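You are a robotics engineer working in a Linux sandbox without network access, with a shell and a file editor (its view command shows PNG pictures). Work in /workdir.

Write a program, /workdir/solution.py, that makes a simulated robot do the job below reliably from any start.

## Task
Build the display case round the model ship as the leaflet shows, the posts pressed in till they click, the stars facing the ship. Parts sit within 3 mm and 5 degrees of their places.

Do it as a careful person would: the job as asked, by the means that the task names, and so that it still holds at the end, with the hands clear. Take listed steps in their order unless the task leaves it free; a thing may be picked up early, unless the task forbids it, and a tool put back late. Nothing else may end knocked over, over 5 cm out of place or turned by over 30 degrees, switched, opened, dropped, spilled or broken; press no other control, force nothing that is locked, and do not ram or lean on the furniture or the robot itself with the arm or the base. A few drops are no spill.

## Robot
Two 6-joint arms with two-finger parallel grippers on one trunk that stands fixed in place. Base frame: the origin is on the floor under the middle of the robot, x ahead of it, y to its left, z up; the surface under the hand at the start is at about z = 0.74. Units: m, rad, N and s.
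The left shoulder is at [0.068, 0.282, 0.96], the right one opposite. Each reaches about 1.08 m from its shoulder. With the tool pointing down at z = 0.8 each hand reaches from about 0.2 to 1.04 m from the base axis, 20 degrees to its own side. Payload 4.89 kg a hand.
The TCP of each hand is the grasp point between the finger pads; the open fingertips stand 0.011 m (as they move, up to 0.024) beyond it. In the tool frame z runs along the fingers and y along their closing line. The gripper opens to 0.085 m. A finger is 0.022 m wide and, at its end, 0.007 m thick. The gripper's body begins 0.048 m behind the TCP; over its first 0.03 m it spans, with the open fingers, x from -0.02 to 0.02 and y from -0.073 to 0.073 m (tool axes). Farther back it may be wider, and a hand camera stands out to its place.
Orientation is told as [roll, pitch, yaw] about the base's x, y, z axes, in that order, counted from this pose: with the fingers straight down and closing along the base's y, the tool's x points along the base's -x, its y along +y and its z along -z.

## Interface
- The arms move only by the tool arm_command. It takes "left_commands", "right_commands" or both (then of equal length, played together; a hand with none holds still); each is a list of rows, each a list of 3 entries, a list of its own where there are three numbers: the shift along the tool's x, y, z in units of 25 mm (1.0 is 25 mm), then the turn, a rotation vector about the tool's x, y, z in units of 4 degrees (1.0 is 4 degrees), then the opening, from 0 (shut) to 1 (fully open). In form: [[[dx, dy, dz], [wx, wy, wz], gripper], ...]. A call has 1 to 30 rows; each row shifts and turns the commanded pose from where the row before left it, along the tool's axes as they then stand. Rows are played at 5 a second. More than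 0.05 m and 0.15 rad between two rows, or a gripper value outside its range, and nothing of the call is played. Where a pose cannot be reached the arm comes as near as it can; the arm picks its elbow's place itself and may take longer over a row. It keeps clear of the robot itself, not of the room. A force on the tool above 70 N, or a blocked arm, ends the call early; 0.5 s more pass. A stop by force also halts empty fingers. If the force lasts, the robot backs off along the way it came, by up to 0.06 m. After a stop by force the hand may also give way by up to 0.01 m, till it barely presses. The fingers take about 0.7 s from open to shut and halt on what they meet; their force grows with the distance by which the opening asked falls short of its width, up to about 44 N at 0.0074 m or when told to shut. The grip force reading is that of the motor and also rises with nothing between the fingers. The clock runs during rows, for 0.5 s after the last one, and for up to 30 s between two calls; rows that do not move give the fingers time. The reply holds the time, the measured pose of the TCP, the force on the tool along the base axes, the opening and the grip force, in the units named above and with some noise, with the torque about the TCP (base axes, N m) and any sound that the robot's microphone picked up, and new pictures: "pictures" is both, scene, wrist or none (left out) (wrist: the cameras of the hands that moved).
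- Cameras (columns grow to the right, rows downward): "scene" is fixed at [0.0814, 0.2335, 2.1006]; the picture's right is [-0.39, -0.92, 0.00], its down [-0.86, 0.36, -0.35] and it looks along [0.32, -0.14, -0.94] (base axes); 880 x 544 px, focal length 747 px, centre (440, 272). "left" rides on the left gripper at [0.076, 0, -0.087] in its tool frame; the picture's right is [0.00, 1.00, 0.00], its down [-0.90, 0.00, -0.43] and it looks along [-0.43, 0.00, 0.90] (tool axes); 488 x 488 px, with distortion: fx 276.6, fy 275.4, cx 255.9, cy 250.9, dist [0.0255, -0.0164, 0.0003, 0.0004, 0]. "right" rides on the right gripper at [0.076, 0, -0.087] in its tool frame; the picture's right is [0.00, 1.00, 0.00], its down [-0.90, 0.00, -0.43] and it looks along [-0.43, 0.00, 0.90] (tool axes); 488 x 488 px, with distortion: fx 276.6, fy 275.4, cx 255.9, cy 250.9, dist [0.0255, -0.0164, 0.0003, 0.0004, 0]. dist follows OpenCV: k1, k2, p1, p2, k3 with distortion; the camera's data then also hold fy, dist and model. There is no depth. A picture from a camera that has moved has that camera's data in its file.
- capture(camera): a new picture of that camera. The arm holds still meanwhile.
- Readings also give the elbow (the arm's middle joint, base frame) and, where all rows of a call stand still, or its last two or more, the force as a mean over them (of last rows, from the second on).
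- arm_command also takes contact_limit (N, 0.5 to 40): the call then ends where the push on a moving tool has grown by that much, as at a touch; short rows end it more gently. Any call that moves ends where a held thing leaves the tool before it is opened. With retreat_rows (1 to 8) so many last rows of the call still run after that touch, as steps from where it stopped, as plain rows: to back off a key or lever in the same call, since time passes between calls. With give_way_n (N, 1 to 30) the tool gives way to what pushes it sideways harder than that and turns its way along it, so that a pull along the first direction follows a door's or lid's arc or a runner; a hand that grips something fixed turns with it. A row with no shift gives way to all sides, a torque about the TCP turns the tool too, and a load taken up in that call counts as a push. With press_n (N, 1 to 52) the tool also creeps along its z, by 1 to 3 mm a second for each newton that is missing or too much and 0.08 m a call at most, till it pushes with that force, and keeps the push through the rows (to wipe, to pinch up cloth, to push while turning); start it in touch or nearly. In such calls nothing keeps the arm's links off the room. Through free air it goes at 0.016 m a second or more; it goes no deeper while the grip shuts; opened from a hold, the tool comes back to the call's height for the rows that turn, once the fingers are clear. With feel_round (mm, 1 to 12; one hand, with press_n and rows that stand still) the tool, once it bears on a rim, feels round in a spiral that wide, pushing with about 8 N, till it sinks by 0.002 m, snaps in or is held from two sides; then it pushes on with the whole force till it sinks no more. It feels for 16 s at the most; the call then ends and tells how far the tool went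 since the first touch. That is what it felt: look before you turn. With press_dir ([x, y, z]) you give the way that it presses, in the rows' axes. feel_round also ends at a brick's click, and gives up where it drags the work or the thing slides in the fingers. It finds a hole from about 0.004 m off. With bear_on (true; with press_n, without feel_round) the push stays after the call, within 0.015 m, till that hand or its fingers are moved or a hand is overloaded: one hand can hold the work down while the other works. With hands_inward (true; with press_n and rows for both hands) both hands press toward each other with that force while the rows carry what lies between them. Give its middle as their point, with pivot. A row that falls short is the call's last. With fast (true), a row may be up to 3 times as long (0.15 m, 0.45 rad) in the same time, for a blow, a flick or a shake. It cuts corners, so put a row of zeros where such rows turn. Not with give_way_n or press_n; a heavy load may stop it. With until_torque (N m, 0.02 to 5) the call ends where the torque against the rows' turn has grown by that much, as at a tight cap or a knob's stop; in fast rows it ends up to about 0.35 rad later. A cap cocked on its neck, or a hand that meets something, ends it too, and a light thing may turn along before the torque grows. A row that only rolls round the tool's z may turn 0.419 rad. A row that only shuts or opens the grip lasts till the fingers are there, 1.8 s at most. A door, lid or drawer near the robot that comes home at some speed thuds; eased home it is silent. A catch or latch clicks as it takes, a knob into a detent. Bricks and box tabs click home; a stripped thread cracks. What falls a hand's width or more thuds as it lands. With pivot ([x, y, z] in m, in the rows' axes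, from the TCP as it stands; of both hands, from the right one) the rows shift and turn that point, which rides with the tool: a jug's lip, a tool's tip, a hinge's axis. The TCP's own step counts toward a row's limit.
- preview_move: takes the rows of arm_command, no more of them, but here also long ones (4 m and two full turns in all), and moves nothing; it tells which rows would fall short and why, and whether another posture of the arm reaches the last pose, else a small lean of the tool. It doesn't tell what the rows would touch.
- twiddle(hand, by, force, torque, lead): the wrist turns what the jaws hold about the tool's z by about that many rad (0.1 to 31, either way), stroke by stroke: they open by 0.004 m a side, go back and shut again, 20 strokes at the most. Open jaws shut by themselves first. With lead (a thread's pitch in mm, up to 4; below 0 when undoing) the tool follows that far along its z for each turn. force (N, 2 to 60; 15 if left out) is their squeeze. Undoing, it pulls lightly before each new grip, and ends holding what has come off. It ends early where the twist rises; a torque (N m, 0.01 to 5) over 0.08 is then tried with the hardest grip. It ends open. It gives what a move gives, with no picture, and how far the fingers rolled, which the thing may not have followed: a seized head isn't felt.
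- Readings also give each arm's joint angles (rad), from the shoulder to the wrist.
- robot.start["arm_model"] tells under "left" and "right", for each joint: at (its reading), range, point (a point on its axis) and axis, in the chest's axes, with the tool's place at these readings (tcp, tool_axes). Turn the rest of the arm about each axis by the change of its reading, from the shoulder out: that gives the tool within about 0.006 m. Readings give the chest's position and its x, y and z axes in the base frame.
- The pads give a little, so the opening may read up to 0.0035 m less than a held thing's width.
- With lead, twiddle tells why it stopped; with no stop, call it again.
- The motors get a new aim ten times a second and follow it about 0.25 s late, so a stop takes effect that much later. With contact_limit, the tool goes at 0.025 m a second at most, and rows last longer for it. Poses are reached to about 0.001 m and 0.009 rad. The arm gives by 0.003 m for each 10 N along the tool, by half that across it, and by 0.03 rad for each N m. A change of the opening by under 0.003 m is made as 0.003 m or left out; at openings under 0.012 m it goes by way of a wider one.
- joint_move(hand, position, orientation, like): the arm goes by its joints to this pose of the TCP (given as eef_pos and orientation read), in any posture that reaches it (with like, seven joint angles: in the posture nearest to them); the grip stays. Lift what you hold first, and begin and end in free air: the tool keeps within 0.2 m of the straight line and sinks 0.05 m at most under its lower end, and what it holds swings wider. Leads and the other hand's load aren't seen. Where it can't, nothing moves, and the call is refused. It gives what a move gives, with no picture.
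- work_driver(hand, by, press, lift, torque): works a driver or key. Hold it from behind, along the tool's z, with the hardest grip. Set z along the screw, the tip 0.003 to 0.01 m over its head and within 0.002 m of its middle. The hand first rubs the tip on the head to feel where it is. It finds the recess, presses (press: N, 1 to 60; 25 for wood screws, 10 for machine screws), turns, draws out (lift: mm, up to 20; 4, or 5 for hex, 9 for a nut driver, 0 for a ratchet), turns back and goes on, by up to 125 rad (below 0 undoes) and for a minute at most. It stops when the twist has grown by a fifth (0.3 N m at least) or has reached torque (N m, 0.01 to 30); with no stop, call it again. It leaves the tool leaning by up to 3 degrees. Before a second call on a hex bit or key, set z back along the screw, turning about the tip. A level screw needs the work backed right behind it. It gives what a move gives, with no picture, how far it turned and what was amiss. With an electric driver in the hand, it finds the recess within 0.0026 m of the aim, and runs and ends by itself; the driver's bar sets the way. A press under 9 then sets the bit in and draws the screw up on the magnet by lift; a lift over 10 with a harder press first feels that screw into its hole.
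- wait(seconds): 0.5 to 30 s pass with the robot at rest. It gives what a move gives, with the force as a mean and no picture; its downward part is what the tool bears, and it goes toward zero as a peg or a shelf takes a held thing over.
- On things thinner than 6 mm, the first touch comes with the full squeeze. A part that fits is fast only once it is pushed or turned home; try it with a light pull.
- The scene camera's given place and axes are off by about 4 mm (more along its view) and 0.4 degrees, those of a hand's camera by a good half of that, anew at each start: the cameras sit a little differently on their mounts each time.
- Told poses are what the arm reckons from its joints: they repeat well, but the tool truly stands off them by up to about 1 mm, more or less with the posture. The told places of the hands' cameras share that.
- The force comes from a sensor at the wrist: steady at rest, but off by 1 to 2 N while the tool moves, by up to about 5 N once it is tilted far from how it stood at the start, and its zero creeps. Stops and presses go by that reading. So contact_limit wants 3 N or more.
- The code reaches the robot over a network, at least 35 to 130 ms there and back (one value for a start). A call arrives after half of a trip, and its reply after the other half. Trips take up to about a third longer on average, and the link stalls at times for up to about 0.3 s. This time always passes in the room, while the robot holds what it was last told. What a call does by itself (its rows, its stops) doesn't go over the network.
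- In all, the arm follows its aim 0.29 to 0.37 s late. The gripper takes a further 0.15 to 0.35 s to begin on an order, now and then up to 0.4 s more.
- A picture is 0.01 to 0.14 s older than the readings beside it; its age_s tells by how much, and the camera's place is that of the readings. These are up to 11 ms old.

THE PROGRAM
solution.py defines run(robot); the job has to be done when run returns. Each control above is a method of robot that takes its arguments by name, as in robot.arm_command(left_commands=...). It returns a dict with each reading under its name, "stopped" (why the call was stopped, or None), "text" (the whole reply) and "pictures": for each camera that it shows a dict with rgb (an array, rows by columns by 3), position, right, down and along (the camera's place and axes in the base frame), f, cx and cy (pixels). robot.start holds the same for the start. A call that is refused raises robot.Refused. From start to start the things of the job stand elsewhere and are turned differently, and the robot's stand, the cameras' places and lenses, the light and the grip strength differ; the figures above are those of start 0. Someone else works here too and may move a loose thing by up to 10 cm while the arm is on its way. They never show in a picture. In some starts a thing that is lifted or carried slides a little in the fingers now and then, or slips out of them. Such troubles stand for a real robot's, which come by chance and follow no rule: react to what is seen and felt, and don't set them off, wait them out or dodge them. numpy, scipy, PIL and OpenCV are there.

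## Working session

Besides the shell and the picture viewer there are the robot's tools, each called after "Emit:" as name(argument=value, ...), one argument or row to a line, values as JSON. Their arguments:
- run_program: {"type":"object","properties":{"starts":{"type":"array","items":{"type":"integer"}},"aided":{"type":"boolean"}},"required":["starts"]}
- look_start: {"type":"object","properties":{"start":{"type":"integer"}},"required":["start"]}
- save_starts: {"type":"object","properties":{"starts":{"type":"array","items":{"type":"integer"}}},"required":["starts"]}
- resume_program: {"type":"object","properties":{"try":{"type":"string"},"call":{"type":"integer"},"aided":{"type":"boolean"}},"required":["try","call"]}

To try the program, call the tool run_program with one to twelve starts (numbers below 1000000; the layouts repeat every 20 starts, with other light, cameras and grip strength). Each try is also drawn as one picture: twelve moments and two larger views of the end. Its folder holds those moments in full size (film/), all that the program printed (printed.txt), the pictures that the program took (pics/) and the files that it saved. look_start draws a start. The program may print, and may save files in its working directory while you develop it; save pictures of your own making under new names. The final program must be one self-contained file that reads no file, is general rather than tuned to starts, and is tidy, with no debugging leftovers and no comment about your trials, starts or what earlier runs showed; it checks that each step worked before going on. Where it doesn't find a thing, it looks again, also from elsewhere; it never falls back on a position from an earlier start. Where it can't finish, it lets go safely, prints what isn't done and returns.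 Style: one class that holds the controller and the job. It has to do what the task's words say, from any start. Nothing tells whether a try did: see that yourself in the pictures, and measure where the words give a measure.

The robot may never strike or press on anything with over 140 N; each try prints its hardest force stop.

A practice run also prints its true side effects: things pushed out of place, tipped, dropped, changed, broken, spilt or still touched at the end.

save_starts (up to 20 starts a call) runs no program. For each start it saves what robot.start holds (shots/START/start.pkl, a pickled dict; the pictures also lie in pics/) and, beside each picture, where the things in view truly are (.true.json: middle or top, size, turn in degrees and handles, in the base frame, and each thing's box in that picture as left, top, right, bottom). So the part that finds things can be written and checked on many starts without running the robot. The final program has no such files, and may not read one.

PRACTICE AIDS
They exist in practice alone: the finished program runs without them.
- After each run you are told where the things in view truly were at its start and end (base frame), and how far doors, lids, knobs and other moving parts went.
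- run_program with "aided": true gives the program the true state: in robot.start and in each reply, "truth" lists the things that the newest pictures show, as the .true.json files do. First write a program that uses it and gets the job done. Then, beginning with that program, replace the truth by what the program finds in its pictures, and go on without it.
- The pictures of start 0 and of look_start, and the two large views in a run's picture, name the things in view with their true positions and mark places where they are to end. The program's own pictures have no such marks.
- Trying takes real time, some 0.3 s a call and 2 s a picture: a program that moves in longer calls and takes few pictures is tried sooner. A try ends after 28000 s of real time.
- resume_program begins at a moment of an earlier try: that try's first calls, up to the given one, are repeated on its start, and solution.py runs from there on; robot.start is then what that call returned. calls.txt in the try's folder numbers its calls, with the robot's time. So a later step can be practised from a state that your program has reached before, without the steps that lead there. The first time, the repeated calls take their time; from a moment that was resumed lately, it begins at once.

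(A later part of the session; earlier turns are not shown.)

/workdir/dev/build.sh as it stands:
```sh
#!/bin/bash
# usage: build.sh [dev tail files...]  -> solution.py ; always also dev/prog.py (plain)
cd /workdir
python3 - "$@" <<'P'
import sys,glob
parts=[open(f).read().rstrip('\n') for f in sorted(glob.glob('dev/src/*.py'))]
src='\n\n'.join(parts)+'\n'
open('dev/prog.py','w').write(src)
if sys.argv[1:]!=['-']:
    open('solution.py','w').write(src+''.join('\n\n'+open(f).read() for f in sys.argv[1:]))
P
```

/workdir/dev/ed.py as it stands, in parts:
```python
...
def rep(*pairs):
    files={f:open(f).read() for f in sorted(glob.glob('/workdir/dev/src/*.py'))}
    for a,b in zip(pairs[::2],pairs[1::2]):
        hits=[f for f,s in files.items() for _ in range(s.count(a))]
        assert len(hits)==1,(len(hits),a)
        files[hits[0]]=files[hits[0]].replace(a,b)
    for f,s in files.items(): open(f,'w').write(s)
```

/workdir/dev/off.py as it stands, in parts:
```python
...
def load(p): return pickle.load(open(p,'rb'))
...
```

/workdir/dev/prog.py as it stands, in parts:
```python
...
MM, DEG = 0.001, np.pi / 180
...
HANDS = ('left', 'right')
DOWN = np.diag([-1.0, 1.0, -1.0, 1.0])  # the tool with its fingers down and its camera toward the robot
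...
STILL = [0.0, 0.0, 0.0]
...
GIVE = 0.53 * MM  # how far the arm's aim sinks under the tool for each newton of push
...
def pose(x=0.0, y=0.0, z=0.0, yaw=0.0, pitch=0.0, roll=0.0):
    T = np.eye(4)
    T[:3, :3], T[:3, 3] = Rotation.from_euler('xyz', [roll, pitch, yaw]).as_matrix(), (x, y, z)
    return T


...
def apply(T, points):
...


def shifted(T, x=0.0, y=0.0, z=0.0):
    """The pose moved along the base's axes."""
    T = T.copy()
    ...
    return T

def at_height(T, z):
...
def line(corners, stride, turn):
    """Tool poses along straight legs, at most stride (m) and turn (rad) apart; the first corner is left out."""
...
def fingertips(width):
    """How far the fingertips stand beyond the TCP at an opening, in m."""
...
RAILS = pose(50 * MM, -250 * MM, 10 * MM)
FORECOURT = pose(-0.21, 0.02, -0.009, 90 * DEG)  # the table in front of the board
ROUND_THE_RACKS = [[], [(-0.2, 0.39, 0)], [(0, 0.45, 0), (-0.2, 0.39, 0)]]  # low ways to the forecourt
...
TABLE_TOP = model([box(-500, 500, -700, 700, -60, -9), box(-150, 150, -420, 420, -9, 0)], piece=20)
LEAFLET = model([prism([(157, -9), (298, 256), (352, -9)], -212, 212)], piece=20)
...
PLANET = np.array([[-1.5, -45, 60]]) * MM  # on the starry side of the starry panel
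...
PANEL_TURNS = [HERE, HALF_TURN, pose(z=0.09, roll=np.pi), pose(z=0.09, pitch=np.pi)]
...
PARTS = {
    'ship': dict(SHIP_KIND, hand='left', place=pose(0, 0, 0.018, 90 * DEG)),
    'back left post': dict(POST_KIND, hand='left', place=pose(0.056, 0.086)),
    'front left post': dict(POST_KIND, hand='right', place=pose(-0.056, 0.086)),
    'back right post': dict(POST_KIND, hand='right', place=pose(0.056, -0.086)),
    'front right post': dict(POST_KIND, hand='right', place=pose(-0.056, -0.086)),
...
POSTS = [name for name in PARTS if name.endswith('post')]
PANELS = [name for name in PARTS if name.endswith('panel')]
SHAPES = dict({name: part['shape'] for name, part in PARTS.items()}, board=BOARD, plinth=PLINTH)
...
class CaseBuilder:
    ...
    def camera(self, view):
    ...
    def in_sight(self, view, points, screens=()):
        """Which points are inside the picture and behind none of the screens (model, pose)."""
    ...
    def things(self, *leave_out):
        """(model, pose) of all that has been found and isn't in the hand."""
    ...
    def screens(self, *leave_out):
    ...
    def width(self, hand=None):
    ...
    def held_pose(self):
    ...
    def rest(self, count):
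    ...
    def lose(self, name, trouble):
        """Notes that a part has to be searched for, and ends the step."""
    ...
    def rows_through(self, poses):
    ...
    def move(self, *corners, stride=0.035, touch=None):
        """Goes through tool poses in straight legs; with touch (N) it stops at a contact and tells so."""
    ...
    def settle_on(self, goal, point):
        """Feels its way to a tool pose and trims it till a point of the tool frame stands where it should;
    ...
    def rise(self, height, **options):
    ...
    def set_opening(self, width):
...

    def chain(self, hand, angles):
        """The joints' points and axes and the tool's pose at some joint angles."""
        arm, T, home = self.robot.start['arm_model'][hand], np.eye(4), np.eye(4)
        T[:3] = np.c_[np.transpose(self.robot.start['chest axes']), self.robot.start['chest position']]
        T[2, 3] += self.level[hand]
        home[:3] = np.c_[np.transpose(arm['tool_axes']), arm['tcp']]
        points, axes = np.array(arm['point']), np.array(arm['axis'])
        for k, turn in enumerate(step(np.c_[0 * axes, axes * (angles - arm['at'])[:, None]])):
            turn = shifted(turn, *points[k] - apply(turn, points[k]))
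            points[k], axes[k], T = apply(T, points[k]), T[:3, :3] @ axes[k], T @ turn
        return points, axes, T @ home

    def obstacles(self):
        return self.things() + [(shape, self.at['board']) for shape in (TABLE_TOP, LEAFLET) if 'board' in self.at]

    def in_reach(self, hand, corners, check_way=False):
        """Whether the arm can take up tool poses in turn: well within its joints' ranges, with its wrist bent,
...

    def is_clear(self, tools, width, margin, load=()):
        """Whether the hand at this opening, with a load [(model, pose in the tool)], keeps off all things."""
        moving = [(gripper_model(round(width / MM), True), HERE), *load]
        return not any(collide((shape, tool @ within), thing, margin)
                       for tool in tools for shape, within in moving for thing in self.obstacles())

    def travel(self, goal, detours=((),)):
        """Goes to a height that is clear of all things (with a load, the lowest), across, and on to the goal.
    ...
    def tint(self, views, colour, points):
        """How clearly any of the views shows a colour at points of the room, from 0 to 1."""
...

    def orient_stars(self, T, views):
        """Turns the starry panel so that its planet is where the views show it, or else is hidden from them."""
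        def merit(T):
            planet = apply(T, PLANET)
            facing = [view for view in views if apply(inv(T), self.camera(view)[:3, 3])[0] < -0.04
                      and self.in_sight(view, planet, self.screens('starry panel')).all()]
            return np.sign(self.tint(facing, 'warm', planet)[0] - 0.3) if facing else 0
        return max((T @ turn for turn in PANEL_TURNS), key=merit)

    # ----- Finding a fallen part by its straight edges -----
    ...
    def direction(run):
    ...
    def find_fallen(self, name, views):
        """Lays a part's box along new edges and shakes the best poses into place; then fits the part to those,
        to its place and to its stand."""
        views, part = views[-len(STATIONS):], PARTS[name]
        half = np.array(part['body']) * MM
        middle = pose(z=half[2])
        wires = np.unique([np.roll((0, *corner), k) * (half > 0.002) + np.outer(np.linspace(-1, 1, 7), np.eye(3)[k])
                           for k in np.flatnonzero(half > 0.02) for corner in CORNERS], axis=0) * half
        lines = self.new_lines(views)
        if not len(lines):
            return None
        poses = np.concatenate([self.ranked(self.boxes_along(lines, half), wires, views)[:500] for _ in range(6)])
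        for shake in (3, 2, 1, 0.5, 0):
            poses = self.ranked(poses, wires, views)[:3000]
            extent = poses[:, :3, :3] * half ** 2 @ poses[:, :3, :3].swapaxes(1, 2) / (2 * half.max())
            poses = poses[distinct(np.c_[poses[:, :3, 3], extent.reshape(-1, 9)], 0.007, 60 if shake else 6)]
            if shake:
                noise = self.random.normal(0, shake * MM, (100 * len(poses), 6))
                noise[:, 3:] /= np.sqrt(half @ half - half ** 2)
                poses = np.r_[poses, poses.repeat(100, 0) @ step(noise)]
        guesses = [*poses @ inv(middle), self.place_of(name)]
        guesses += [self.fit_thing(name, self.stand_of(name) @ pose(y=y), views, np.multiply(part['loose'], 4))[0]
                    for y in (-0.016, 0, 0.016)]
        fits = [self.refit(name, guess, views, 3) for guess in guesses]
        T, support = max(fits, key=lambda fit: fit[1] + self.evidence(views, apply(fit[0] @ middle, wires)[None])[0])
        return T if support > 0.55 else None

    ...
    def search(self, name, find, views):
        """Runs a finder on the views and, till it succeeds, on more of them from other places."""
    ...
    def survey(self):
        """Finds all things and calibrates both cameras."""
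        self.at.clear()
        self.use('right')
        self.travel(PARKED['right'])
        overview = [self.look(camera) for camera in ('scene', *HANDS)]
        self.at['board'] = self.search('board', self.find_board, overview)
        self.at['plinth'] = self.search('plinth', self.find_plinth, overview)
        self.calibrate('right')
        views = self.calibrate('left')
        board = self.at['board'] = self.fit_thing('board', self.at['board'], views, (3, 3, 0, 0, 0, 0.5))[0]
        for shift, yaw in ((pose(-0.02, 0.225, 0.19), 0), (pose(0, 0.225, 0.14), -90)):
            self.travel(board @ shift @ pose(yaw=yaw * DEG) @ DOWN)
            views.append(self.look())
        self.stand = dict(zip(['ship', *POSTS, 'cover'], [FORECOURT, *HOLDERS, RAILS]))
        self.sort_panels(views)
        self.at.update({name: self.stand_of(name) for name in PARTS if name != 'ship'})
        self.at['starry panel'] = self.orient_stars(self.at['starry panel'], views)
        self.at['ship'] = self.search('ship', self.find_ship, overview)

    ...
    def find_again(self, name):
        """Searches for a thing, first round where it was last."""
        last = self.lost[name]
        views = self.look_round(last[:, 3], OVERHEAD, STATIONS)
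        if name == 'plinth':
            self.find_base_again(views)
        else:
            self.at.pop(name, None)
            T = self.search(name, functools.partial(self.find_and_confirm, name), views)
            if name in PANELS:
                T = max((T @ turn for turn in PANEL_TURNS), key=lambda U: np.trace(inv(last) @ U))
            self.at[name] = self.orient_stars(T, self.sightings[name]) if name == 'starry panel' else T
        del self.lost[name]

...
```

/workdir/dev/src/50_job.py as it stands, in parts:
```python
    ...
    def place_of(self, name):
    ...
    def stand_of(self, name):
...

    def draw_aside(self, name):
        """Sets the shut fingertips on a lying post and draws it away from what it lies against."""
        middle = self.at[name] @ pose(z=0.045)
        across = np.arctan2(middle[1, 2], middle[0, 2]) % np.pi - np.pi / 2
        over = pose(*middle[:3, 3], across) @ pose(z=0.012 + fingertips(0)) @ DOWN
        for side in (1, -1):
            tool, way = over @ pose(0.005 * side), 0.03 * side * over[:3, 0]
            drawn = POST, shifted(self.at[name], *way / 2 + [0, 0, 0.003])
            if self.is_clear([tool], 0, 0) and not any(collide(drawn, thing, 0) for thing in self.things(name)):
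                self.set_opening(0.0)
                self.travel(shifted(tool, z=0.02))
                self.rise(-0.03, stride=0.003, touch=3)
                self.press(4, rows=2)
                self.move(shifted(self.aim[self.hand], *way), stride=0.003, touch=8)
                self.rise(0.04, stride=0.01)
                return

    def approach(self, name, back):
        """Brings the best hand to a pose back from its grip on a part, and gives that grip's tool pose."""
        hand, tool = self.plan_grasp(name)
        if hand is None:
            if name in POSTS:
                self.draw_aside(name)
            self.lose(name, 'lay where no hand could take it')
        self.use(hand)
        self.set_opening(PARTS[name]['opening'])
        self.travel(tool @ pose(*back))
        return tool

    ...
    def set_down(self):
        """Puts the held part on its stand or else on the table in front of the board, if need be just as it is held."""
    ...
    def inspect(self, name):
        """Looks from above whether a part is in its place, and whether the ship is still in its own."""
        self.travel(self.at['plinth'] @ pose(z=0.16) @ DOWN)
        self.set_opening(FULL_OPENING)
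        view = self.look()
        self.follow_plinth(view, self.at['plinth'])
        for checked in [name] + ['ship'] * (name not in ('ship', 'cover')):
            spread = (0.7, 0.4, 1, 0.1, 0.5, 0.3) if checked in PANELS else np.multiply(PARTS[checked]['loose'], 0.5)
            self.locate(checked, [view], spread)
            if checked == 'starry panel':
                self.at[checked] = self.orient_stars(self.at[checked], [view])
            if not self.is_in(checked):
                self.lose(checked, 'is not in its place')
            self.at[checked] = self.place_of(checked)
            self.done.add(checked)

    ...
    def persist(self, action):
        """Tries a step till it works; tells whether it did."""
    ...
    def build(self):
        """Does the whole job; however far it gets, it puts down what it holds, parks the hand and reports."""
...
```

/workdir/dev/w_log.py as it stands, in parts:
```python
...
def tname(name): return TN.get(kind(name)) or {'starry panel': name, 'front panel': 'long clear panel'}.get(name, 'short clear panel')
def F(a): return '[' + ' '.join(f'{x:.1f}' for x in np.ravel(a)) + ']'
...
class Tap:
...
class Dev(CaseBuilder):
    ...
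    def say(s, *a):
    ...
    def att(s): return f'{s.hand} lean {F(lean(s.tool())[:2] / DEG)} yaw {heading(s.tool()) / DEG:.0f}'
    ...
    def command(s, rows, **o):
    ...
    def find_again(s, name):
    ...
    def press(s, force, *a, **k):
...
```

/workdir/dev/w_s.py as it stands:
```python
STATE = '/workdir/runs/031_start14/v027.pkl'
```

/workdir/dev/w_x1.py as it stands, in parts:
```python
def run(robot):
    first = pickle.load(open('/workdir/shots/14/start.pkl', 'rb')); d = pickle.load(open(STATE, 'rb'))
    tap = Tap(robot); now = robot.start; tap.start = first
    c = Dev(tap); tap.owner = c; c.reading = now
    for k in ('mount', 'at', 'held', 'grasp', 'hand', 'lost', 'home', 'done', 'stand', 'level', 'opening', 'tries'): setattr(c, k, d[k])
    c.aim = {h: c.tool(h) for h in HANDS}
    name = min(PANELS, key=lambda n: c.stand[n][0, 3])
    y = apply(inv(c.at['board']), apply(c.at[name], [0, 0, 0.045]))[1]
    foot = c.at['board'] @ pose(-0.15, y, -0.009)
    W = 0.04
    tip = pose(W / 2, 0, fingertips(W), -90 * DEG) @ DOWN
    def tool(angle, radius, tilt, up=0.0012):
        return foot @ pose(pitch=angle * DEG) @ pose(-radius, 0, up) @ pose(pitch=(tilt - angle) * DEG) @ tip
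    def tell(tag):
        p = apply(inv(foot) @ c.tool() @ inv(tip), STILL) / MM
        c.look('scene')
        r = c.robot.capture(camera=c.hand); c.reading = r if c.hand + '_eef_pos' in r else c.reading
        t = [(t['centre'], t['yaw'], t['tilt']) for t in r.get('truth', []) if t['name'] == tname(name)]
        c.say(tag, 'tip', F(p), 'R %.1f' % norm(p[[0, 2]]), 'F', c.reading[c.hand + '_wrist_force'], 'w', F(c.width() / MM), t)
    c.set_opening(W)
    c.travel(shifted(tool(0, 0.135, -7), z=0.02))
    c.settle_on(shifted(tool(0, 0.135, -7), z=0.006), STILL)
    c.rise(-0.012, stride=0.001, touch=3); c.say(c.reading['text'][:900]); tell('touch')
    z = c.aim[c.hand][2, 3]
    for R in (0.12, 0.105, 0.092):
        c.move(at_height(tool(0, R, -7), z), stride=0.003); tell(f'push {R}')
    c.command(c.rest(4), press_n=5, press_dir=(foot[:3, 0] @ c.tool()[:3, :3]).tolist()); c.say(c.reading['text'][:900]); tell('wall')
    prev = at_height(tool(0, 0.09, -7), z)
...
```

```bash
cd /workdir/dev && python3 - <<'E'
s=open('w_x1.py').read()
a=s.index("    c.set_opening(W)")
s=s[:a]+'''    def rub(goal, f=4):
        for T in line([c.aim[c.hand], goal], 0.02, 0.2):
            a = c.aim[c.hand]; T = at_height(T, a[2, 3])
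            c.command(c.rows_through([a] + line([a, T], 0.005, 0.05)), press_n=f, press_dir=(-c.tool()[2, :3]).tolist())
            c.aim[c.hand] = at_height(T, c.tool()[2, 3] - GIVE * max(c.reading[c.hand + '_wrist_force'][2], 0))
    mid = c.at[name] @ pose(z=0.045)
    c.set_opening(0.075)
    over = pose(*mid[:3, 3]) @ pose(z=0.0015 + fingertips(0.075)) @ DOWN
    c.travel(shifted(over, z=0.02)); c.rise(-0.03, stride=0.003, touch=3); c.press(4, rows=2); tell('on')
    rub(shifted(over, x=-0.05)); tell('back 50')
    rub(shifted(over, x=-0.05) @ pose(yaw=60 * DEG)); tell('turned 60')
    rub(shifted(over, x=-0.05, y=-0.1)); tell('side -100 and back')
    rub(shifted(over, y=-0.1)); tell('forward')
    c.rise(0.04)
    foot = shifted(foot, y=-0.1)
    c.set_opening(W)
    c.travel(shifted(tool(0, 0.14, -7), z=0.02))
    c.settle_on(shifted(tool(0, 0.14, -7), z=0.006), STILL)
    c.rise(-0.012, stride=0.001, touch=3); tell('touch')
    hit = c.move(at_height(tool(0, 0.08, -7), c.aim[c.hand][2, 3]), stride=0.003, touch=5); tell(f'wall {hit}')
    foot = shifted(foot, *(c.tool() - tool(0, 0.09, -7))[:3, 3])
    for group in ((0, 10, 20, 30), (40, 50, 60), (70, 80, 87.5)):
        c.move(*(tool(a, 0.088, -7 + a * 7 / 90) for a in group), stride=0.004); tell(f'arc {group[-1]}')
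    c.rise(0.012, stride=0.003); tell('released')
    c.rise(0.03); tell('waited')
'''
open('w_x1.py','w').write(s)
E
./build.sh dev/w_log.py dev/w_s.py dev/w_x1.py
```

```text
(no output)
```

Emit:
resume_program(
  try="031_start14",
  call=67,
  aided=true,
)

```text
start 14: the program crashed; ended at 219 s after 51 calls; force stops 0; side effects: case side a is still touched; picture: runs/034_start14/film.png
truly, at the start (base frame, m): model ship middle [0.444, 0.24, 0.761], turned 119.0 degrees; short clear panel middle [0.553, 0.225, 0.794], turned -90.0 degrees; short clear panel middle [0.603, 0.225, 0.794], turned -90.0 degrees; long clear panel middle [0.653, 0.225, 0.794], turned -90.0 degrees; starry panel middle [0.703, 0.225, 0.794], turned -90.0 degrees; clear cover middle [0.678, -0.25, 0.772], turned -90.0 degrees; corner post middle [0.528, -0.165, 0.808], turned -90.0 degrees; corner post middle [0.528, -0.225, 0.808], turned -90.0 degrees; corner post middle [0.528, -0.285, 0.808], turned -90.0 degrees; corner post middle [0.528, -0.345, 0.808], turned -90.0 degrees; black plinth middle [0.623, 0.0, 0.774], turned -90.0 degrees; project board middle [0.628, 0.0, 0.756], turned -90.0 degrees; leaflet middle [0.883, 0.0, 0.873], turned -90.0 degrees
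truly, at the end (base frame, m): short clear panel middle [0.458, 0.005, 0.793], turned -50.0 degrees; short clear panel middle [0.635, 0.226, 0.794], turned -92.0 degrees; long clear panel middle [0.683, 0.225, 0.794], turned -92.0 degrees; starry panel middle [0.733, 0.223, 0.794], turned -92.0 degrees; clear cover middle [0.691, -0.251, 0.772], turned -92.0 degrees; corner post middle [0.544, -0.16, 0.808], turned -92.0 degrees; corner post middle [0.542, -0.22, 0.808], turned -92.0 degrees; corner post middle [0.54, -0.28, 0.808], turned -92.0 degrees; corner post middle [0.537, -0.34, 0.808], turned -92.0 degrees; black plinth middle [0.645, 0.001, 0.774], turned -92.0 degrees; project board middle [0.65, 0.001, 0.756], turned -92.0 degrees; leaflet middle [0.896, -0.003, 0.873], turned -92.0 degrees
Traceback (most recent call last):
  File "solution.py", line 1441, in run
    c.move(*(tool(a, 0.088, -7 + a * 7 / 90) for a in group), stride=0.004); tell(f'arc {group[-1]}')
    ~~~~~~^^^^^^^^^^^^^^^^^^^^^^^^^^^^^^^^^^^^^^^^^^^^^^^^^^^^^^^^^^^^^^^^^
  File "solution.py", line 572, in move
    raise RuntimeError('the arm fell short')
RuntimeError: the arm fell short
```

```bash
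cd /workdir && cut -c1-150 runs/034_start14/log.txt
```

```text
 165.6 c4 v0 press 4 {'rows': 2} [408.0 99.7 755.6] [-0.3, 0.6, 3.0] False
 165.6 c6 v1 on tip [-69.8 -20.1 -3.8] R 69.9 F [-0.3, 0.6, 3.0] w [75.1] [([0.408, 0.099, 0.741], -90.0, 90), ([0.603, 0.225, 0.794], -90.0, 0)]
 170.4 c11 v2 back 50 tip [-120.7 -20.1 -3.8] R 120.8 F [0.8, 0.2, 3.7] w [75.1] [([0.358, 0.1, 0.741], -89.0, 90), ([0.603, 0.225, 0.794], -90.0, 0)]
 179.6 c19 v3 turned 60 tip [-137.6 -10.3 -3.9] R 137.6 F [-0.1, 0.5, 4.0] w [75.1] [([0.358, 0.1, 0.741], -98.0, 90), ([0.603, 0.225, 0.794], -90.0, 
 188.9 c27 v4 side -100 and back tip [-120.3 -119.8 -3.4] R 120.3 F [-0.3, 0.9, 0.4] w [75.1] [([0.357, 0.003, 0.741], -41.0, 90), ([0.603, 0.225, 0.7
 193.7 c32 v5 forward tip [-70.1 -120.1 -3.9] R 70.2 F [-2.0, 0.1, 3.6] w [75.1] [([0.407, 0.003, 0.741], -40.0, 90), ([0.603, 0.225, 0.794], -90.0, 0
 206.9 c41 v6 touch tip [-140.0 0.2 1.6] R 140.0 F [0.3, 0.5, 1.4] w [40.0] [([0.407, 0.003, 0.741], -40.0, 90), ([0.603, 0.225, 0.794], -90.0, 0)]
 208.6 c44 v7 wall True tip [-133.9 0.3 1.8] R 133.9 F [-1.1, 0.3, 0.8] w [40.0] [([0.411, 0.003, 0.741], -41.0, 90), ([0.603, 0.225, 0.794], -90.0, 0
 212.3 c47 v8 arc 30 tip [-80.0 -0.8 46.0] R 92.3 F [-12.4, 0.1, 4.1] w [41.4] [([0.416, 0.003, 0.764], -42.0, 78), ([0.605, 0.225, 0.794], -90.0, 0)]
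 215.8 c50 v9 arc 60 tip [-47.5 -0.6 79.9] R 92.9 F [-13.0, -0.5, 9.6] w [42.2] [([0.439, 0.005, 0.781], -45.0, 69), ([0.623, 0.225, 0.794], -91.0, 0)
```

```bash
cd /workdir/dev && python3 - <<'E'
from ed import rep
rep('''    def chain(self, hand, angles):
''','''    def rub(self, goal, force, direction):
        """Goes a short way across a direction, toward a tool pose, and keeps up a push in that direction."""
        start = self.tool()
        goal = shifted(goal, *direction * (direction @ (start - goal)[:3, 3]))
        self.command(self.rows_through([start, *line([start, goal], 0.005, 0.05)]), press_n=force,
                     press_dir=(direction @ start[:3, :3]).tolist())
        self.aim[self.hand] = self.tool()

    def chain(self, hand, angles):
''',
'''    def obstacles(self):
        return self.things() + [(shape, self.at['board']) for shape in (TABLE_TOP, LEAFLET) if 'board' in self.at]
''','''    def obstacles(self, *leave_out):
        fixtures = [(shape, self.at['board']) for shape in (TABLE_TOP, LEAFLET) if 'board' in self.at]
        return self.things(*leave_out) + fixtures
''',
'''    def is_clear(self, tools, width, margin, load=()):
''','''    def is_clear(self, tools, width, margin, load=(), leave_out=None):
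''',
'''for shape, within in moving for thing in self.obstacles())
''','''for shape, within in moving for thing in self.obstacles(leave_out))
''',
'''FORECOURT = pose(''','''BOARD_EDGE = -0.15
FORECOURT = pose(''',
'''    def orient_stars(self, T, views):
        """Turns the starry panel so that its planet is where the views show it, or else is hidden from them."""
        def merit(T):
            planet = apply(T, PLANET)
            facing = [view for view in views if apply(inv(T), self.camera(view)[:3, 3])[0] < -0.04
                      and self.in_sight(view, planet, self.screens('starry panel')).all()]
            return np.sign(self.tint(facing, 'warm', planet)[0] - 0.3) if facing else 0
        return max((T @ turn for turn in PANEL_TURNS), key=merit)
''','''    def orient_panel(self, name, views, former):
        """Of a panel's like poses takes the one turned least from a former pose; but the starry panel's planet
        has to be where the views show it, or else be hidden from them."""
        def merit(T):
            planet = apply(T, PLANET)
            facing = [view for view in views if name == 'starry panel' and apply(inv(T), self.camera(view)[:3, 3])[0] < -0.04
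                      and self.in_sight(view, planet, self.screens(name)).all()]
            return np.sign(self.tint(facing, 'warm', planet)[0] - 0.3) if facing else 0, np.trace(inv(former) @ T)
        self.at[name] = max(self.at[name] @ PANEL_TURNS, key=merit)
''',
'''        self.at['starry panel'] = self.orient_stars(self.at['starry panel'], views)
''','''        self.orient_panel('starry panel', views, self.stand_of('starry panel'))
''',
'''            T = self.search(name, functools.partial(self.find_and_confirm, name), views)
            if name in PANELS:
                T = max((T @ turn for turn in PANEL_TURNS), key=lambda U: np.trace(inv(last) @ U))
            self.at[name] = self.orient_stars(T, self.sightings[name]) if name == 'starry panel' else T
''','''            self.at[name] = self.search(name, functools.partial(self.find_and_confirm, name), views)
            if name in PANELS:
                self.orient_panel(name, self.sightings[name], last)
''',
'''            if checked == 'starry panel':
                self.at[checked] = self.orient_stars(self.at[checked], [view])
''','''            if checked in PANELS:
                self.orient_panel(checked, [view], self.at[checked])
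''',
'''        guesses = [*poses @ inv(middle), self.place_of(name)]
''','''        guesses = [*poses @ inv(middle), self.place_of(name), self.lost[name]]
''',
'''        """Lays a part's box along new edges and shakes the best poses into place; then fits the part to those,
        to its place and to its stand."""''','''        """Lays a part's box along new edges and shakes the best poses into place; then fits the part to those,
        to its place, to its last pose and to its stand."""''',
'''            if name in POSTS:
                self.draw_aside(name)
''','''            if name in POSTS:
                self.draw_aside(name)
            elif name in PANELS:
                self.retrieve(name)
''')
s=open('src/50_job.py').read()
a=s.index("    def draw_aside(self, name):"); b=s.index("    def approach(self, name, back):")
s=s[:a]+'''    def draw(self, name, places, opening):
        """Sets the fingertips on a lying part and draws it through level poses that begin just over it;
        tells whether there was room for that."""
        tools = [place @ pose(z=fingertips(opening)) @ DOWN for place in places]
        way, grasp = line(tools, 0.015, 0.15), inv(tools[0]) @ shifted(self.at[name], z=0.003)
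        if not (self.is_clear(tools[:1], opening, 0) and self.is_clear(way, opening, 0, [(SHAPES[name], grasp)], name)
                and self.in_reach(self.hand, tools, check_way=True)):
            return False
        self.set_opening(opening)
        self.travel(tools[0])
        for tool in way:
            if self.reading[self.hand + '_wrist_force'][2] < 2:
                self.rise(-0.04, stride=0.003, touch=3)
                self.press(4, rows=2)
            self.rub(tool, 4, DOWN[2, :3] * np.array([0, 0, 1]))
        self.at[name] = tools[-1] @ grasp
        self.rise(0.04, stride=0.01)
        return True

    def draw_aside(self, name):
        """Draws a lying post away from what it lies against."""
        middle = self.at[name] @ pose(z=0.045)
        over = pose(*middle[:3, 3], np.arctan2(middle[1, 2], middle[0, 2]) % np.pi - np.pi / 2) @ pose(z=0.014)
        any(self.draw(name, [over @ pose(0.005 * side), over @ pose(0.035 * side)], 0.0) for side in (1, -1))

    def stand_up(self, name, x, y):
        """With one finger pushes a flat panel against the board's edge and swings it upright about that."""
        def tool(angle, radius=0.09):
            tip = foot @ pose(pitch=angle * DEG) @ pose(-radius, 0, 1.2 * MM)
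            return tip @ pose(pitch=(-angle - 7 + angle / 13) * DEG) @ pose(0.02, 0, fingertips(0.04), -90 * DEG) @ DOWN
        foot = self.at['board'] @ pose(BOARD_EDGE, y, -0.009)
        self.set_opening(0.04)
        self.travel(shifted(tool(0, BOARD_EDGE - x + 0.06), z=0.02))
        self.rise(-0.03, stride=0.002, touch=3)
        self.move(at_height(tool(0, 0.085), self.aim[self.hand][2, 3]), stride=0.003, touch=5)
        miss = (self.tool() - tool(0))[:3, 3]
        if norm(miss) < 0.004:
            foot = shifted(foot, *miss)
            for angle in np.arange(0, 89, 8):
                self.rub(tool(angle), 5, (foot @ pose(pitch=max(angle - 4, 0) * DEG))[:3, 0])
            self.at[name] = foot @ pose(-1.5 * MM, pitch=np.pi / 2) @ flat
        self.rise(0.03, stride=0.004)

    def retrieve(self, name):
        """Draws a lying panel to the table in front of the board, its top edge to the robot, or stands it up there."""
        middle = inv(self.at['board']) @ self.at[name] @ pose(z=0.045)
        x, y, z = middle[:3, 3]
        skew = min((np.arctan2(-T[1, 2], -T[0, 2]) for T in middle @ PARTS[name]['turns']), key=abs)
        if x < BOARD_EDGE - 0.044 and -0.2 < y < 0.32 and abs(skew) < 10 * DEG:
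            self.stand_up(name, x, y)
            return
        for side, turn, (opening, spot) in itertools.product(
                sorted(np.arange(-0.2, 0.21, 0.02), key=abs), (np.clip(skew, -np.pi / 2, np.pi / 2), 0),
                ((0.07, 0), (0.02, -0.03), (0.02, 0.03))):
            lane = BOARD_EDGE - 0.11
            end = np.clip(y + side + np.copysign(0.17 * turn, 0.1 - y - side), -0.15, 0.28)
            places = [pose(*place, z + 0.02, yaw) @ pose(y=spot) for *place, yaw in
                      ((x, y, turn), (x, y + side, turn), (lane, y + side, turn), (lane, end, 0))]
            if self.draw(name, self.at['board'] @ places, opening):
                return

'''+s[b:]
s=s.replace("self.rub(tool, 4, DOWN[2, :3] * np.array([0, 0, 1]))","self.rub(tool, 4, DOWN[:3, 2])")
s=s.replace('''            self.at[name] = foot @ pose(-1.5 * MM, pitch=np.pi / 2) @ flat
''','''            self.at[name] = foot @ pose(-1.5 * MM, yaw=np.pi * (self.at[name][2, 0] < 0))
''')
open('src/50_job.py','w').write(s)
E
cat > w_early.py <<'E'
import zlib
class Early(Dev):
    """lets chosen panels fall while they rise out of the rack"""
    plan = {}; left = None; quick = False
    def fetch(s, name):
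        s.left = None; super().fetch(name); s.left = s.plan.pop(name, None)
    def travel(s, goal, *a):
        if s.held and s.left is not None:
            h, dx, tilt = s.left; s.left = None; name = s.held
            s.move(shifted(s.aim[s.hand], z=h)); s.move(shifted(s.aim[s.hand], x=dx) @ pose(roll=tilt))
            T = s.held_pose(); s.held = None; s.at[name] = T; s.opening[s.hand] = 0.03
            poses = [s.aim[s.hand]] + line([s.aim[s.hand], shifted(s.aim[s.hand], z=0.06)], 0.02, 0.1)
            s.command(s.rest(2) + s.rows_through(poses) + s.rest(1)); s.aim[s.hand] = poses[-1]
            s.say('DROP', name, F([h / MM, dx / MM, tilt / DEG])); s.lose(name, 'was dropped (forced)')
        return super().travel(goal, *a)
    def draw(s, name, places, opening):
        ok = super().draw(name, places, opening)
        if ok: s.say('DRAWN', name, opening, [F(np.r_[apply(inv(s.at['board']), p[:3, 3]) / MM, np.arctan2(p[1, 0], p[0, 0]) / DEG]) for p in places])
        return ok
    def rub(s, *a):
        super().rub(*a); s.say('   rub', F(apply(inv(s.at['board']), s.tool()[:3, 3]) / MM), s.reading[s.hand + '_wrist_force'])
    def stand_up(s, name, x, y):
        s.say('STAND UP', name, F([x / MM, y / MM])); super().stand_up(name, x, y)
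def run(robot):
    tap = Tap(robot); c = Early(tap); tap.owner = c
    rng = np.random.default_rng(zlib.crc32(robot.start['pictures']['scene']['rgb'].tobytes()))
    c.plan = {n: (rng.uniform(0.01, 0.04), rng.choice((1, -1)) * rng.uniform(0.002, 0.007), rng.normal(0, 2) * DEG) for n in PANELS[rng.integers(0, 3):]}
    c.build()
ATTEMPTS = 8
E
cat > w_x2.py <<'E'
def run(robot):
    first = pickle.load(open('/workdir/shots/14/start.pkl', 'rb')); d = pickle.load(open(STATE, 'rb'))
    tap = Tap(robot); now = robot.start; tap.start = first
    c = Early(tap); tap.owner = c; c.reading = now
    for k in ('mount', 'at', 'held', 'grasp', 'hand', 'lost', 'home', 'done', 'stand', 'level', 'opening', 'tries'): setattr(c, k, d[k])
    c.aim = {h: c.tool(h) for h in HANDS}
    name = min(PANELS, key=lambda n: c.stand[n][0, 3])
    def act():
        for n in list(c.lost): c.find_again(n)
        c.fetch(name); c.set_down()
    c.persist(act)
ATTEMPTS = 4
E
./build.sh dev/w_log.py dev/w_early.py dev/w_s.py dev/w_x2.py; python3 -c "import prog"
```

```text
(no output)
```

Emit:
resume_program(
  try="031_start14",
  call=67,
  aided=true,
)

```text
start 14: the program ran to its end; ended at 438 s after 103 calls; force stops 0; side effects: none; picture: runs/035_start14/film.png
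truly, at the start (base frame, m): model ship middle [0.444, 0.24, 0.761], turned 119.0 degrees; short clear panel middle [0.553, 0.225, 0.794], turned -90.0 degrees; short clear panel middle [0.603, 0.225, 0.794], turned -90.0 degrees; long clear panel middle [0.653, 0.225, 0.794], turned -90.0 degrees; starry panel middle [0.703, 0.225, 0.794], turned -90.0 degrees; clear cover middle [0.678, -0.25, 0.772], turned -90.0 degrees; corner post middle [0.528, -0.165, 0.808], turned -90.0 degrees; corner post middle [0.528, -0.225, 0.808], turned -90.0 degrees; corner post middle [0.528, -0.285, 0.808], turned -90.0 degrees; corner post middle [0.528, -0.345, 0.808], turned -90.0 degrees; black plinth middle [0.623, 0.0, 0.774], turned -90.0 degrees; project board middle [0.628, 0.0, 0.756], turned -90.0 degrees; leaflet middle [0.883, 0.0, 0.873], turned -90.0 degrees
truly, at the end (base frame, m): model ship middle [0.444, 0.24, 0.761], turned 119.0 degrees; short clear panel middle [0.476, 0.1, 0.785], turned -90.0 degrees; short clear panel middle [0.603, 0.225, 0.794], turned -90.0 degrees; long clear panel middle [0.653, 0.225, 0.794], turned -90.0 degrees; starry panel middle [0.703, 0.225, 0.794], turned -90.0 degrees; clear cover middle [0.678, -0.25, 0.772], turned -90.0 degrees; corner post middle [0.528, -0.165, 0.808], turned -90.0 degrees; corner post middle [0.528, -0.225, 0.808], turned -90.0 degrees; corner post middle [0.528, -0.285, 0.808], turned -90.0 degrees; corner post middle [0.528, -0.345, 0.808], turned -90.0 degrees; black plinth middle [0.623, 0.0, 0.774], turned -90.0 degrees; project board middle [0.628, 0.0, 0.756], turned -90.0 degrees; leaflet middle [0.883, 0.0, 0.873], turned -90.0 degrees
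176 s: the left panel lay where no hand could take it
256 s: the left panel lay where no hand could take it
340 s: the left panel lay where no hand could take it
438 s: the left panel lay where no hand could take it
```

```bash
cd /workdir && cut -c1-170 runs/035_start14/log.txt
```

```text
 156.2 c0 v0 == fetch left panel
 156.2 c0 v0 STAND UP left panel [-219.8 100.1]
 175.6 c6 v0 !! the left panel lay where no hand could take it
 175.6 c6 v0 LOST left panel [([0.423, 0.1, 0.741], -90.0, 90), ([0.603, 0.225, 0.794], -90.0, 0)]
 230.0 c27 v10 FOUND left panel q 0.79 4 views, on board [-159.6 100.4 -7.6 -0.0 -89.7 0.3] err [0.2 0.0 0.2] yaw 35.7 tilt 89.7/90
 230.0 c27 v10 == fetch left panel
 230.0 c27 v10 STAND UP left panel [-204.5 100.3]
 256.3 c33 v10 !! the left panel lay where no hand could take it
 262.1 c35 v10 LOST left panel [([0.427, 0.1, 0.741], -90.0, 90), ([0.603, 0.225, 0.794], -90.0, 0)]
 314.2 c56 v20 FOUND left panel q 0.79 4 views, on board [-155.9 99.8 -5.8 1.3 -89.9 -1.4] err [-0.1 -0.3 1.9] yaw -87.3 tilt 89.9/90
 314.2 c56 v20 == fetch left panel
 314.2 c56 v20 STAND UP left panel [-200.9 99.9]
 339.6 c62 v20 !! the left panel lay where no hand could take it
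 345.4 c64 v20 LOST left panel [([0.427, 0.1, 0.741], -90.0, 90), ([0.603, 0.225, 0.794], -90.0, 0)]
 396.2 c85 v30 FOUND left panel q 0.79 4 views, on board [-155.9 99.8 -5.8 1.3 -90.0 -1.5] err [-0.1 -0.3 1.8] yaw 89.8 tilt 90.0/90
 396.2 c85 v30 == fetch left panel
 396.2 c85 v30 STAND UP left panel [-200.9 99.9]
 421.1 c91 v30    rub [-222.3 100.7 16.7] [-3.0, 0.1, 1.4]
 422.4 c92 v30    rub [-220.9 100.2 28.5] [-4.4, 1.1, 0.4]
 423.7 c93 v30    rub [-218.2 100.5 41.9] [-3.6, 0.8, 0.9]
 425.1 c94 v30    rub [-213.7 100.6 52.5] [-3.0, 0.4, 0.8]
 426.4 c95 v30    rub [-207.4 100.6 64.0] [-3.9, 1.0, 1.8]
 427.7 c96 v30    rub [-199.6 100.5 74.0] [-2.6, 1.2, 2.0]
 429.0 c97 v30    rub [-190.5 100.7 82.9] [-2.3, 1.3, 1.9]
 430.3 c98 v30    rub [-180.7 100.1 89.9] [-2.5, 1.9, 2.4]
 431.6 c99 v30    rub [-168.9 100.3 96.1] [-1.5, -0.9, 1.9]
 432.9 c100 v30    rub [-156.9 100.6 100.2] [-1.2, -1.0, 3.0]
 434.3 c101 v30    rub [-143.9 101.2 102.9] [-0.8, -0.1, 3.5]
 435.6 c102 v30    rub [-131.2 100.5 103.6] [-0.5, 1.0, 3.7]
 438.1 c103 v30 !! the left panel lay where no hand could take it
```

```bash
cd /workdir/dev && python3 - <<'E'
s=open('w_early.py').read()
s=s.replace('''        s.say('STAND UP', name, F([x / MM, y / MM])); super().stand_up(name, x, y)
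''','''        s.say('STAND UP', name, F([x / MM, y / MM])); s.verbose = True
        try: super().stand_up(name, x, y)
        finally: s.verbose = False
    verbose = False
    def move(s, *a, **k):
        r = super().move(*a, **k)
        if s.verbose: s.say('   tip', k, r, F(apply(inv(s.at['board'] @ pose(BOARD_EDGE, 0, -0.009)) @ s.tool() @ inv(pose(0.02, 0, fingertips(0.04), -90 * DEG) @ DOWN), STILL) / MM), s.reading[s.hand + '_wrist_force'], F(s.width() / MM), s.att(), (s.reading['stopped'] or '')[:400])
        return r
''')
open('w_early.py','w').write(s)
E
./build.sh dev/w_log.py dev/w_early.py dev/w_s.py dev/w_x2.py
```

```text
(no output)
```

Emit:
resume_program(
  try="031_start14",
  call=67,
  aided=true,
)

```text
start 14: the program ran to its end; ended at 467 s after 129 calls; force stops 0; side effects: none; picture: runs/036_start14/film.png
truly, at the start (base frame, m): model ship middle [0.444, 0.24, 0.761], turned 119.0 degrees; short clear panel middle [0.553, 0.225, 0.794], turned -90.0 degrees; short clear panel middle [0.603, 0.225, 0.794], turned -90.0 degrees; long clear panel middle [0.653, 0.225, 0.794], turned -90.0 degrees; starry panel middle [0.703, 0.225, 0.794], turned -90.0 degrees; clear cover middle [0.678, -0.25, 0.772], turned -90.0 degrees; corner post middle [0.528, -0.165, 0.808], turned -90.0 degrees; corner post middle [0.528, -0.225, 0.808], turned -90.0 degrees; corner post middle [0.528, -0.285, 0.808], turned -90.0 degrees; corner post middle [0.528, -0.345, 0.808], turned -90.0 degrees; black plinth middle [0.623, 0.0, 0.774], turned -90.0 degrees; project board middle [0.628, 0.0, 0.756], turned -90.0 degrees; leaflet middle [0.883, 0.0, 0.873], turned -90.0 degrees
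truly, at the end (base frame, m): model ship middle [0.444, 0.24, 0.761], turned 119.0 degrees; short clear panel middle [0.433, 0.1, 0.741], turned -90.0 degrees; short clear panel middle [0.603, 0.225, 0.794], turned -90.0 degrees; long clear panel middle [0.653, 0.225, 0.794], turned -90.0 degrees; starry panel middle [0.703, 0.225, 0.794], turned -90.0 degrees; clear cover middle [0.678, -0.25, 0.772], turned -90.0 degrees; corner post middle [0.528, -0.165, 0.808], turned -90.0 degrees; corner post middle [0.528, -0.225, 0.808], turned -90.0 degrees; corner post middle [0.528, -0.285, 0.808], turned -90.0 degrees; corner post middle [0.528, -0.345, 0.808], turned -90.0 degrees; black plinth middle [0.623, 0.0, 0.774], turned -90.0 degrees; project board middle [0.628, 0.0, 0.756], turned -90.0 degrees; leaflet middle [0.883, 0.0, 0.873], turned -90.0 degrees
192 s: the left panel lay where no hand could take it
287 s: the left panel lay where no hand could take it
365 s: the left panel lay where no hand could take it
466 s: the left panel lay where no hand could take it
```

```bash
cd /workdir && grep -v " rub " runs/036_start14/log.txt | cut -c1-420
```

```text
 156.2 c0 v0 == fetch left panel
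 156.2 c0 v0 STAND UP left panel [-219.8 100.1]
 167.0 c3 v0    tip {} False [-129.9 100.0 21.9] [-0.1, 0.5, 0.8] [39.6] left lean [0.1 -6.8] yaw -90 
 170.1 c4 v0    tip {'stride': 0.002, 'touch': 3} True [-129.8 99.7 2.0] [0.2, 0.6, -0.1] [39.6] left lean [0.1 -6.7] yaw -90 stopped in row 13 (left hand): the force on the tool changed by as much as was asked; the commanded pose now lies on the row's line, as far along as the tool got
 173.8 c5 v0    tip {'stride': 0.003, 'touch': 5} True [-89.6 99.7 1.7] [-1.6, 0.3, 0.0] [40.0] left lean [0.0 -7.1] yaw -90 stopped in row 15 (left hand): the force on the tool changed by as much as was asked; the commanded pose now lies on the row's line, as far along as the tool got
 191.7 c18 v0    tip {'stride': 0.004} False [-1.5 99.7 118.3] [0.2, 0.6, -0.3] [39.6] left lean [0.2 -0.6] yaw -90 
 191.7 c18 v0 !! the left panel lay where no hand could take it
 191.7 c18 v0 LOST left panel [([0.501, 0.1, 0.75], -89.0, 90), ([0.603, 0.225, 0.794], -90.0, 0)]
 245.4 c39 v10 FOUND left panel q 0.74 4 views, on board [-81.3 100.3 1.7 0.5 -89.9 0.4] err [0.5 -0.3 0.3] yaw -45.4 tilt 89.9/90
 245.4 c39 v10 == fetch left panel
 263.9 c43 v10 press 4 {'rows': 2} [501.5 99.8 766.0] [-0.5, 0.3, 3.5] False
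 271.2 c49 v10 press 4 {'rows': 2} [456.1 99.9 764.4] [-0.6, 0.6, 5.1] False
 274.6 c52 v10 press 4 {'rows': 2} [442.0 99.9 763.0] [-0.8, 1.0, 5.0] False
 278.3 c55 v10 press 4 {'rows': 2} [427.5 99.1 757.3] [0.1, 0.8, 3.4] False
 286.8 c61 v10 DRAWN left panel 0.07 ['[-126.3 99.9 21.7 0.6]', '[-126.3 99.9 21.7 0.6]', '[-260.0 99.9 21.7 0.6]', '[-260.0 101.6 21.7 0.0]']
 286.8 c61 v10 !! the left panel lay where no hand could take it
 286.8 c61 v10 LOST left panel [([0.374, 0.1, 0.741], -90.0, 90), ([0.603, 0.225, 0.794], -90.0, 0)]
 337.3 c82 v20 FOUND left panel q 0.77 4 views, on board [-209.1 100.6 -5.9 1.8 -89.9 -1.3] err [-0.3 0.1 1.7] yaw -88.2 tilt 89.9/90
 337.3 c82 v20 == fetch left panel
 337.3 c82 v20 STAND UP left panel [-254.1 100.4]
 356.1 c85 v20    tip {} False [-164.1 100.4 21.0] [0.4, 0.3, 1.2] [40.0] left lean [-0.2 -7.1] yaw -90 
 359.2 c86 v20    tip {'stride': 0.002, 'touch': 3} True [-164.3 100.1 1.9] [0.0, 0.1, 1.0] [40.0] left lean [-0.2 -7.1] yaw -90 stopped in row 13 (left hand): the force on the tool changed by as much as was asked; the commanded pose now lies on the row's line, as far along as the tool got
 362.2 c87 v20    tip {'stride': 0.003, 'touch': 5} True [-135.7 100.1 1.9] [0.2, 0.0, 0.3] [40.0] left lean [-0.2 -7.1] yaw -90 stopped in row 12 (left hand): the force on the tool changed by as much as was asked; the commanded pose now lies on the row's line, as far along as the tool got
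 364.7 c88 v20    tip {'stride': 0.004} False [-135.3 100.2 31.3] [0.4, 0.5, 0.3] [40.0] left lean [-0.2 -7.1] yaw -90 
 364.7 c88 v20 !! the left panel lay where no hand could take it
 370.4 c90 v20 LOST left panel [([0.39, 0.1, 0.741], -90.0, 90), ([0.603, 0.225, 0.794], -90.0, 0)]
 422.2 c111 v30 FOUND left panel q 0.77 4 views, on board [-193.5 100.1 -7.2 0.2 -90.2 0.0] err [-0.7 -0.3 0.2] yaw 26.1 tilt 90.2/90
 422.2 c111 v30 == fetch left panel
 422.2 c111 v30 STAND UP left panel [-238.5 100.0]
 441.0 c114 v30    tip {} False [-148.9 100.6 20.7] [-0.2, 0.1, 0.5] [40.0] left lean [0.2 -6.9] yaw -90 
 444.0 c115 v30    tip {'stride': 0.002, 'touch': 3} True [-148.5 100.6 1.8] [-0.4, 0.1, 0.6] [40.0] left lean [0.2 -6.9] yaw -90 stopped in row 12 (left hand): the force on the tool changed by as much as was asked; the commanded pose now lies on the row's line, as far along as the tool got
 449.1 c116 v30    tip {'stride': 0.003, 'touch': 5} True [-87.9 100.5 4.1] [0.4, -0.1, 2.3] [40.0] left lean [0.1 -7.4] yaw -90 stopped in row 22 (left hand): the force on the tool changed by as much as was asked; the commanded pose now lies on the row's line, as far along as the tool got
 466.5 c129 v30    tip {'stride': 0.004} False [2.8 100.6 94.1] [-0.4, 0.4, 0.4] [40.0] left lean [0.3 -0.0] yaw -90 
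 466.5 c129 v30 !! the left panel lay where no hand could take it
```

```bash
cd /workdir/dev && python3 - <<'E'
s=open('w_x1.py').read()
a=s.index("    W = 0.04")
s=s[:a]+'''    W, TILT = 0.06, 4.5
    tip = pose(W / 2, 0, fingertips(W), -90 * DEG) @ DOWN
    def tool(angle, radius=0.09):
        return foot @ pose(pitch=angle * DEG) @ pose(-radius, 0, 0.0006) @ pose(pitch=(-TILT - angle) * DEG) @ tip
    def tell(tag):
        p = apply(inv(foot0) @ c.tool() @ inv(tip), STILL) / MM
        r = c.robot.capture(camera=c.hand)
        t = [(t['centre'], t['yaw'], t['tilt']) for t in r.get('truth', []) if t['name'] == tname(name) and abs(t['centre'][1] - 0.1) < 0.05]
        c.say(tag, 'tip', F(p), 'R %.1f' % norm(p[[0, 2]]), 'F', c.reading[c.hand + '_wrist_force'], t)
        return t[0] if t else None
    foot0 = foot; x = 0.408
    for end in ENDS:
        foot = foot0
        c.set_opening(W)
        c.travel(shifted(tool(0, foot[0, 3] - x + 0.06), z=0.02))
        c.rise(-0.03, stride=0.002, touch=3); tell(f'== {end} touch')
        for T in line([c.tool(), tool(0, 0.092)], 0.02, 1): c.rub(T, 2, DOWN[:3, 2])
        tell('pushed')
        c.rub(c.tool(), 5, foot[:3, 0]); c.rub(c.tool(), 5, foot[:3, 0]); tell('wall')
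        foot = shifted(foot, *(c.tool() - tool(0))[:3, 3])
        angles = np.linspace(0, end, 11)
        for a, b in zip(angles, angles[1:]):
            c.rub(tool(b), 5, (foot @ pose(pitch=(a + b) / 2 * DEG))[:3, 0])
            if b > 55: tell(f'  arc {b:.1f}')
        c.rise(0.03, stride=0.004); t = tell('RELEASED')
        if t[2] < 10:
            c.move(shifted(c.aim[c.hand], x=-0.025), shifted(c.aim[c.hand], x=-0.025, z=-0.036), shifted(c.aim[c.hand], x=-0.07, z=-0.036), shifted(c.aim[c.hand], x=-0.07), stride=0.006); t = tell('knocked')
        x = t[0][0]
        if x > 0.45: break
'''
open('w_x1.py','w').write(s)
E
echo "ENDS = (82, 84, 85, 86, 87, 88, 89, 90)" >> w_s.py; ./build.sh dev/w_log.py dev/w_s.py dev/w_x1.py
```

```text
(no output)
```

Emit:
resume_program(
  try="031_start14",
  call=67,
  aided=true,
)

```text
start 14: the program ran to its end; ended at 369 s after 197 calls; force stops 0; side effects: none; picture: runs/037_start14/film.png
truly, at the start (base frame, m): model ship middle [0.444, 0.24, 0.761], turned 119.0 degrees; short clear panel middle [0.553, 0.225, 0.794], turned -90.0 degrees; short clear panel middle [0.603, 0.225, 0.794], turned -90.0 degrees; long clear panel middle [0.653, 0.225, 0.794], turned -90.0 degrees; starry panel middle [0.703, 0.225, 0.794], turned -90.0 degrees; clear cover middle [0.678, -0.25, 0.772], turned -90.0 degrees; corner post middle [0.528, -0.165, 0.808], turned -90.0 degrees; corner post middle [0.528, -0.225, 0.808], turned -90.0 degrees; corner post middle [0.528, -0.285, 0.808], turned -90.0 degrees; corner post middle [0.528, -0.345, 0.808], turned -90.0 degrees; black plinth middle [0.623, 0.0, 0.774], turned -90.0 degrees; project board middle [0.628, 0.0, 0.756], turned -90.0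 degrees; leaflet middle [0.883, 0.0, 0.873], turned -90.0 degrees
truly, at the end (base frame, m): model ship middle [0.445, 0.24, 0.761], turned 119.0 degrees; short clear panel middle [0.504, 0.099, 0.75], turned -91.0 degrees; short clear panel middle [0.603, 0.225, 0.794], turned -90.0 degrees; long clear panel middle [0.653, 0.225, 0.794], turned -90.0 degrees; starry panel middle [0.703, 0.225, 0.794], turned -90.0 degrees; clear cover middle [0.678, -0.25, 0.772], turned -90.0 degrees; corner post middle [0.528, -0.165, 0.808], turned -90.0 degrees; corner post middle [0.528, -0.225, 0.808], turned -90.0 degrees; corner post middle [0.528, -0.285, 0.808], turned -90.0 degrees; corner post middle [0.528, -0.345, 0.808], turned -90.0 degrees; black plinth middle [0.623, 0.0, 0.774], turned -90.0 degrees; project board middle [0.628, 0.0, 0.756], turned -90.0 degrees; leaflet middle [0.883, 0.0, 0.873], turned -90.0 degrees
```

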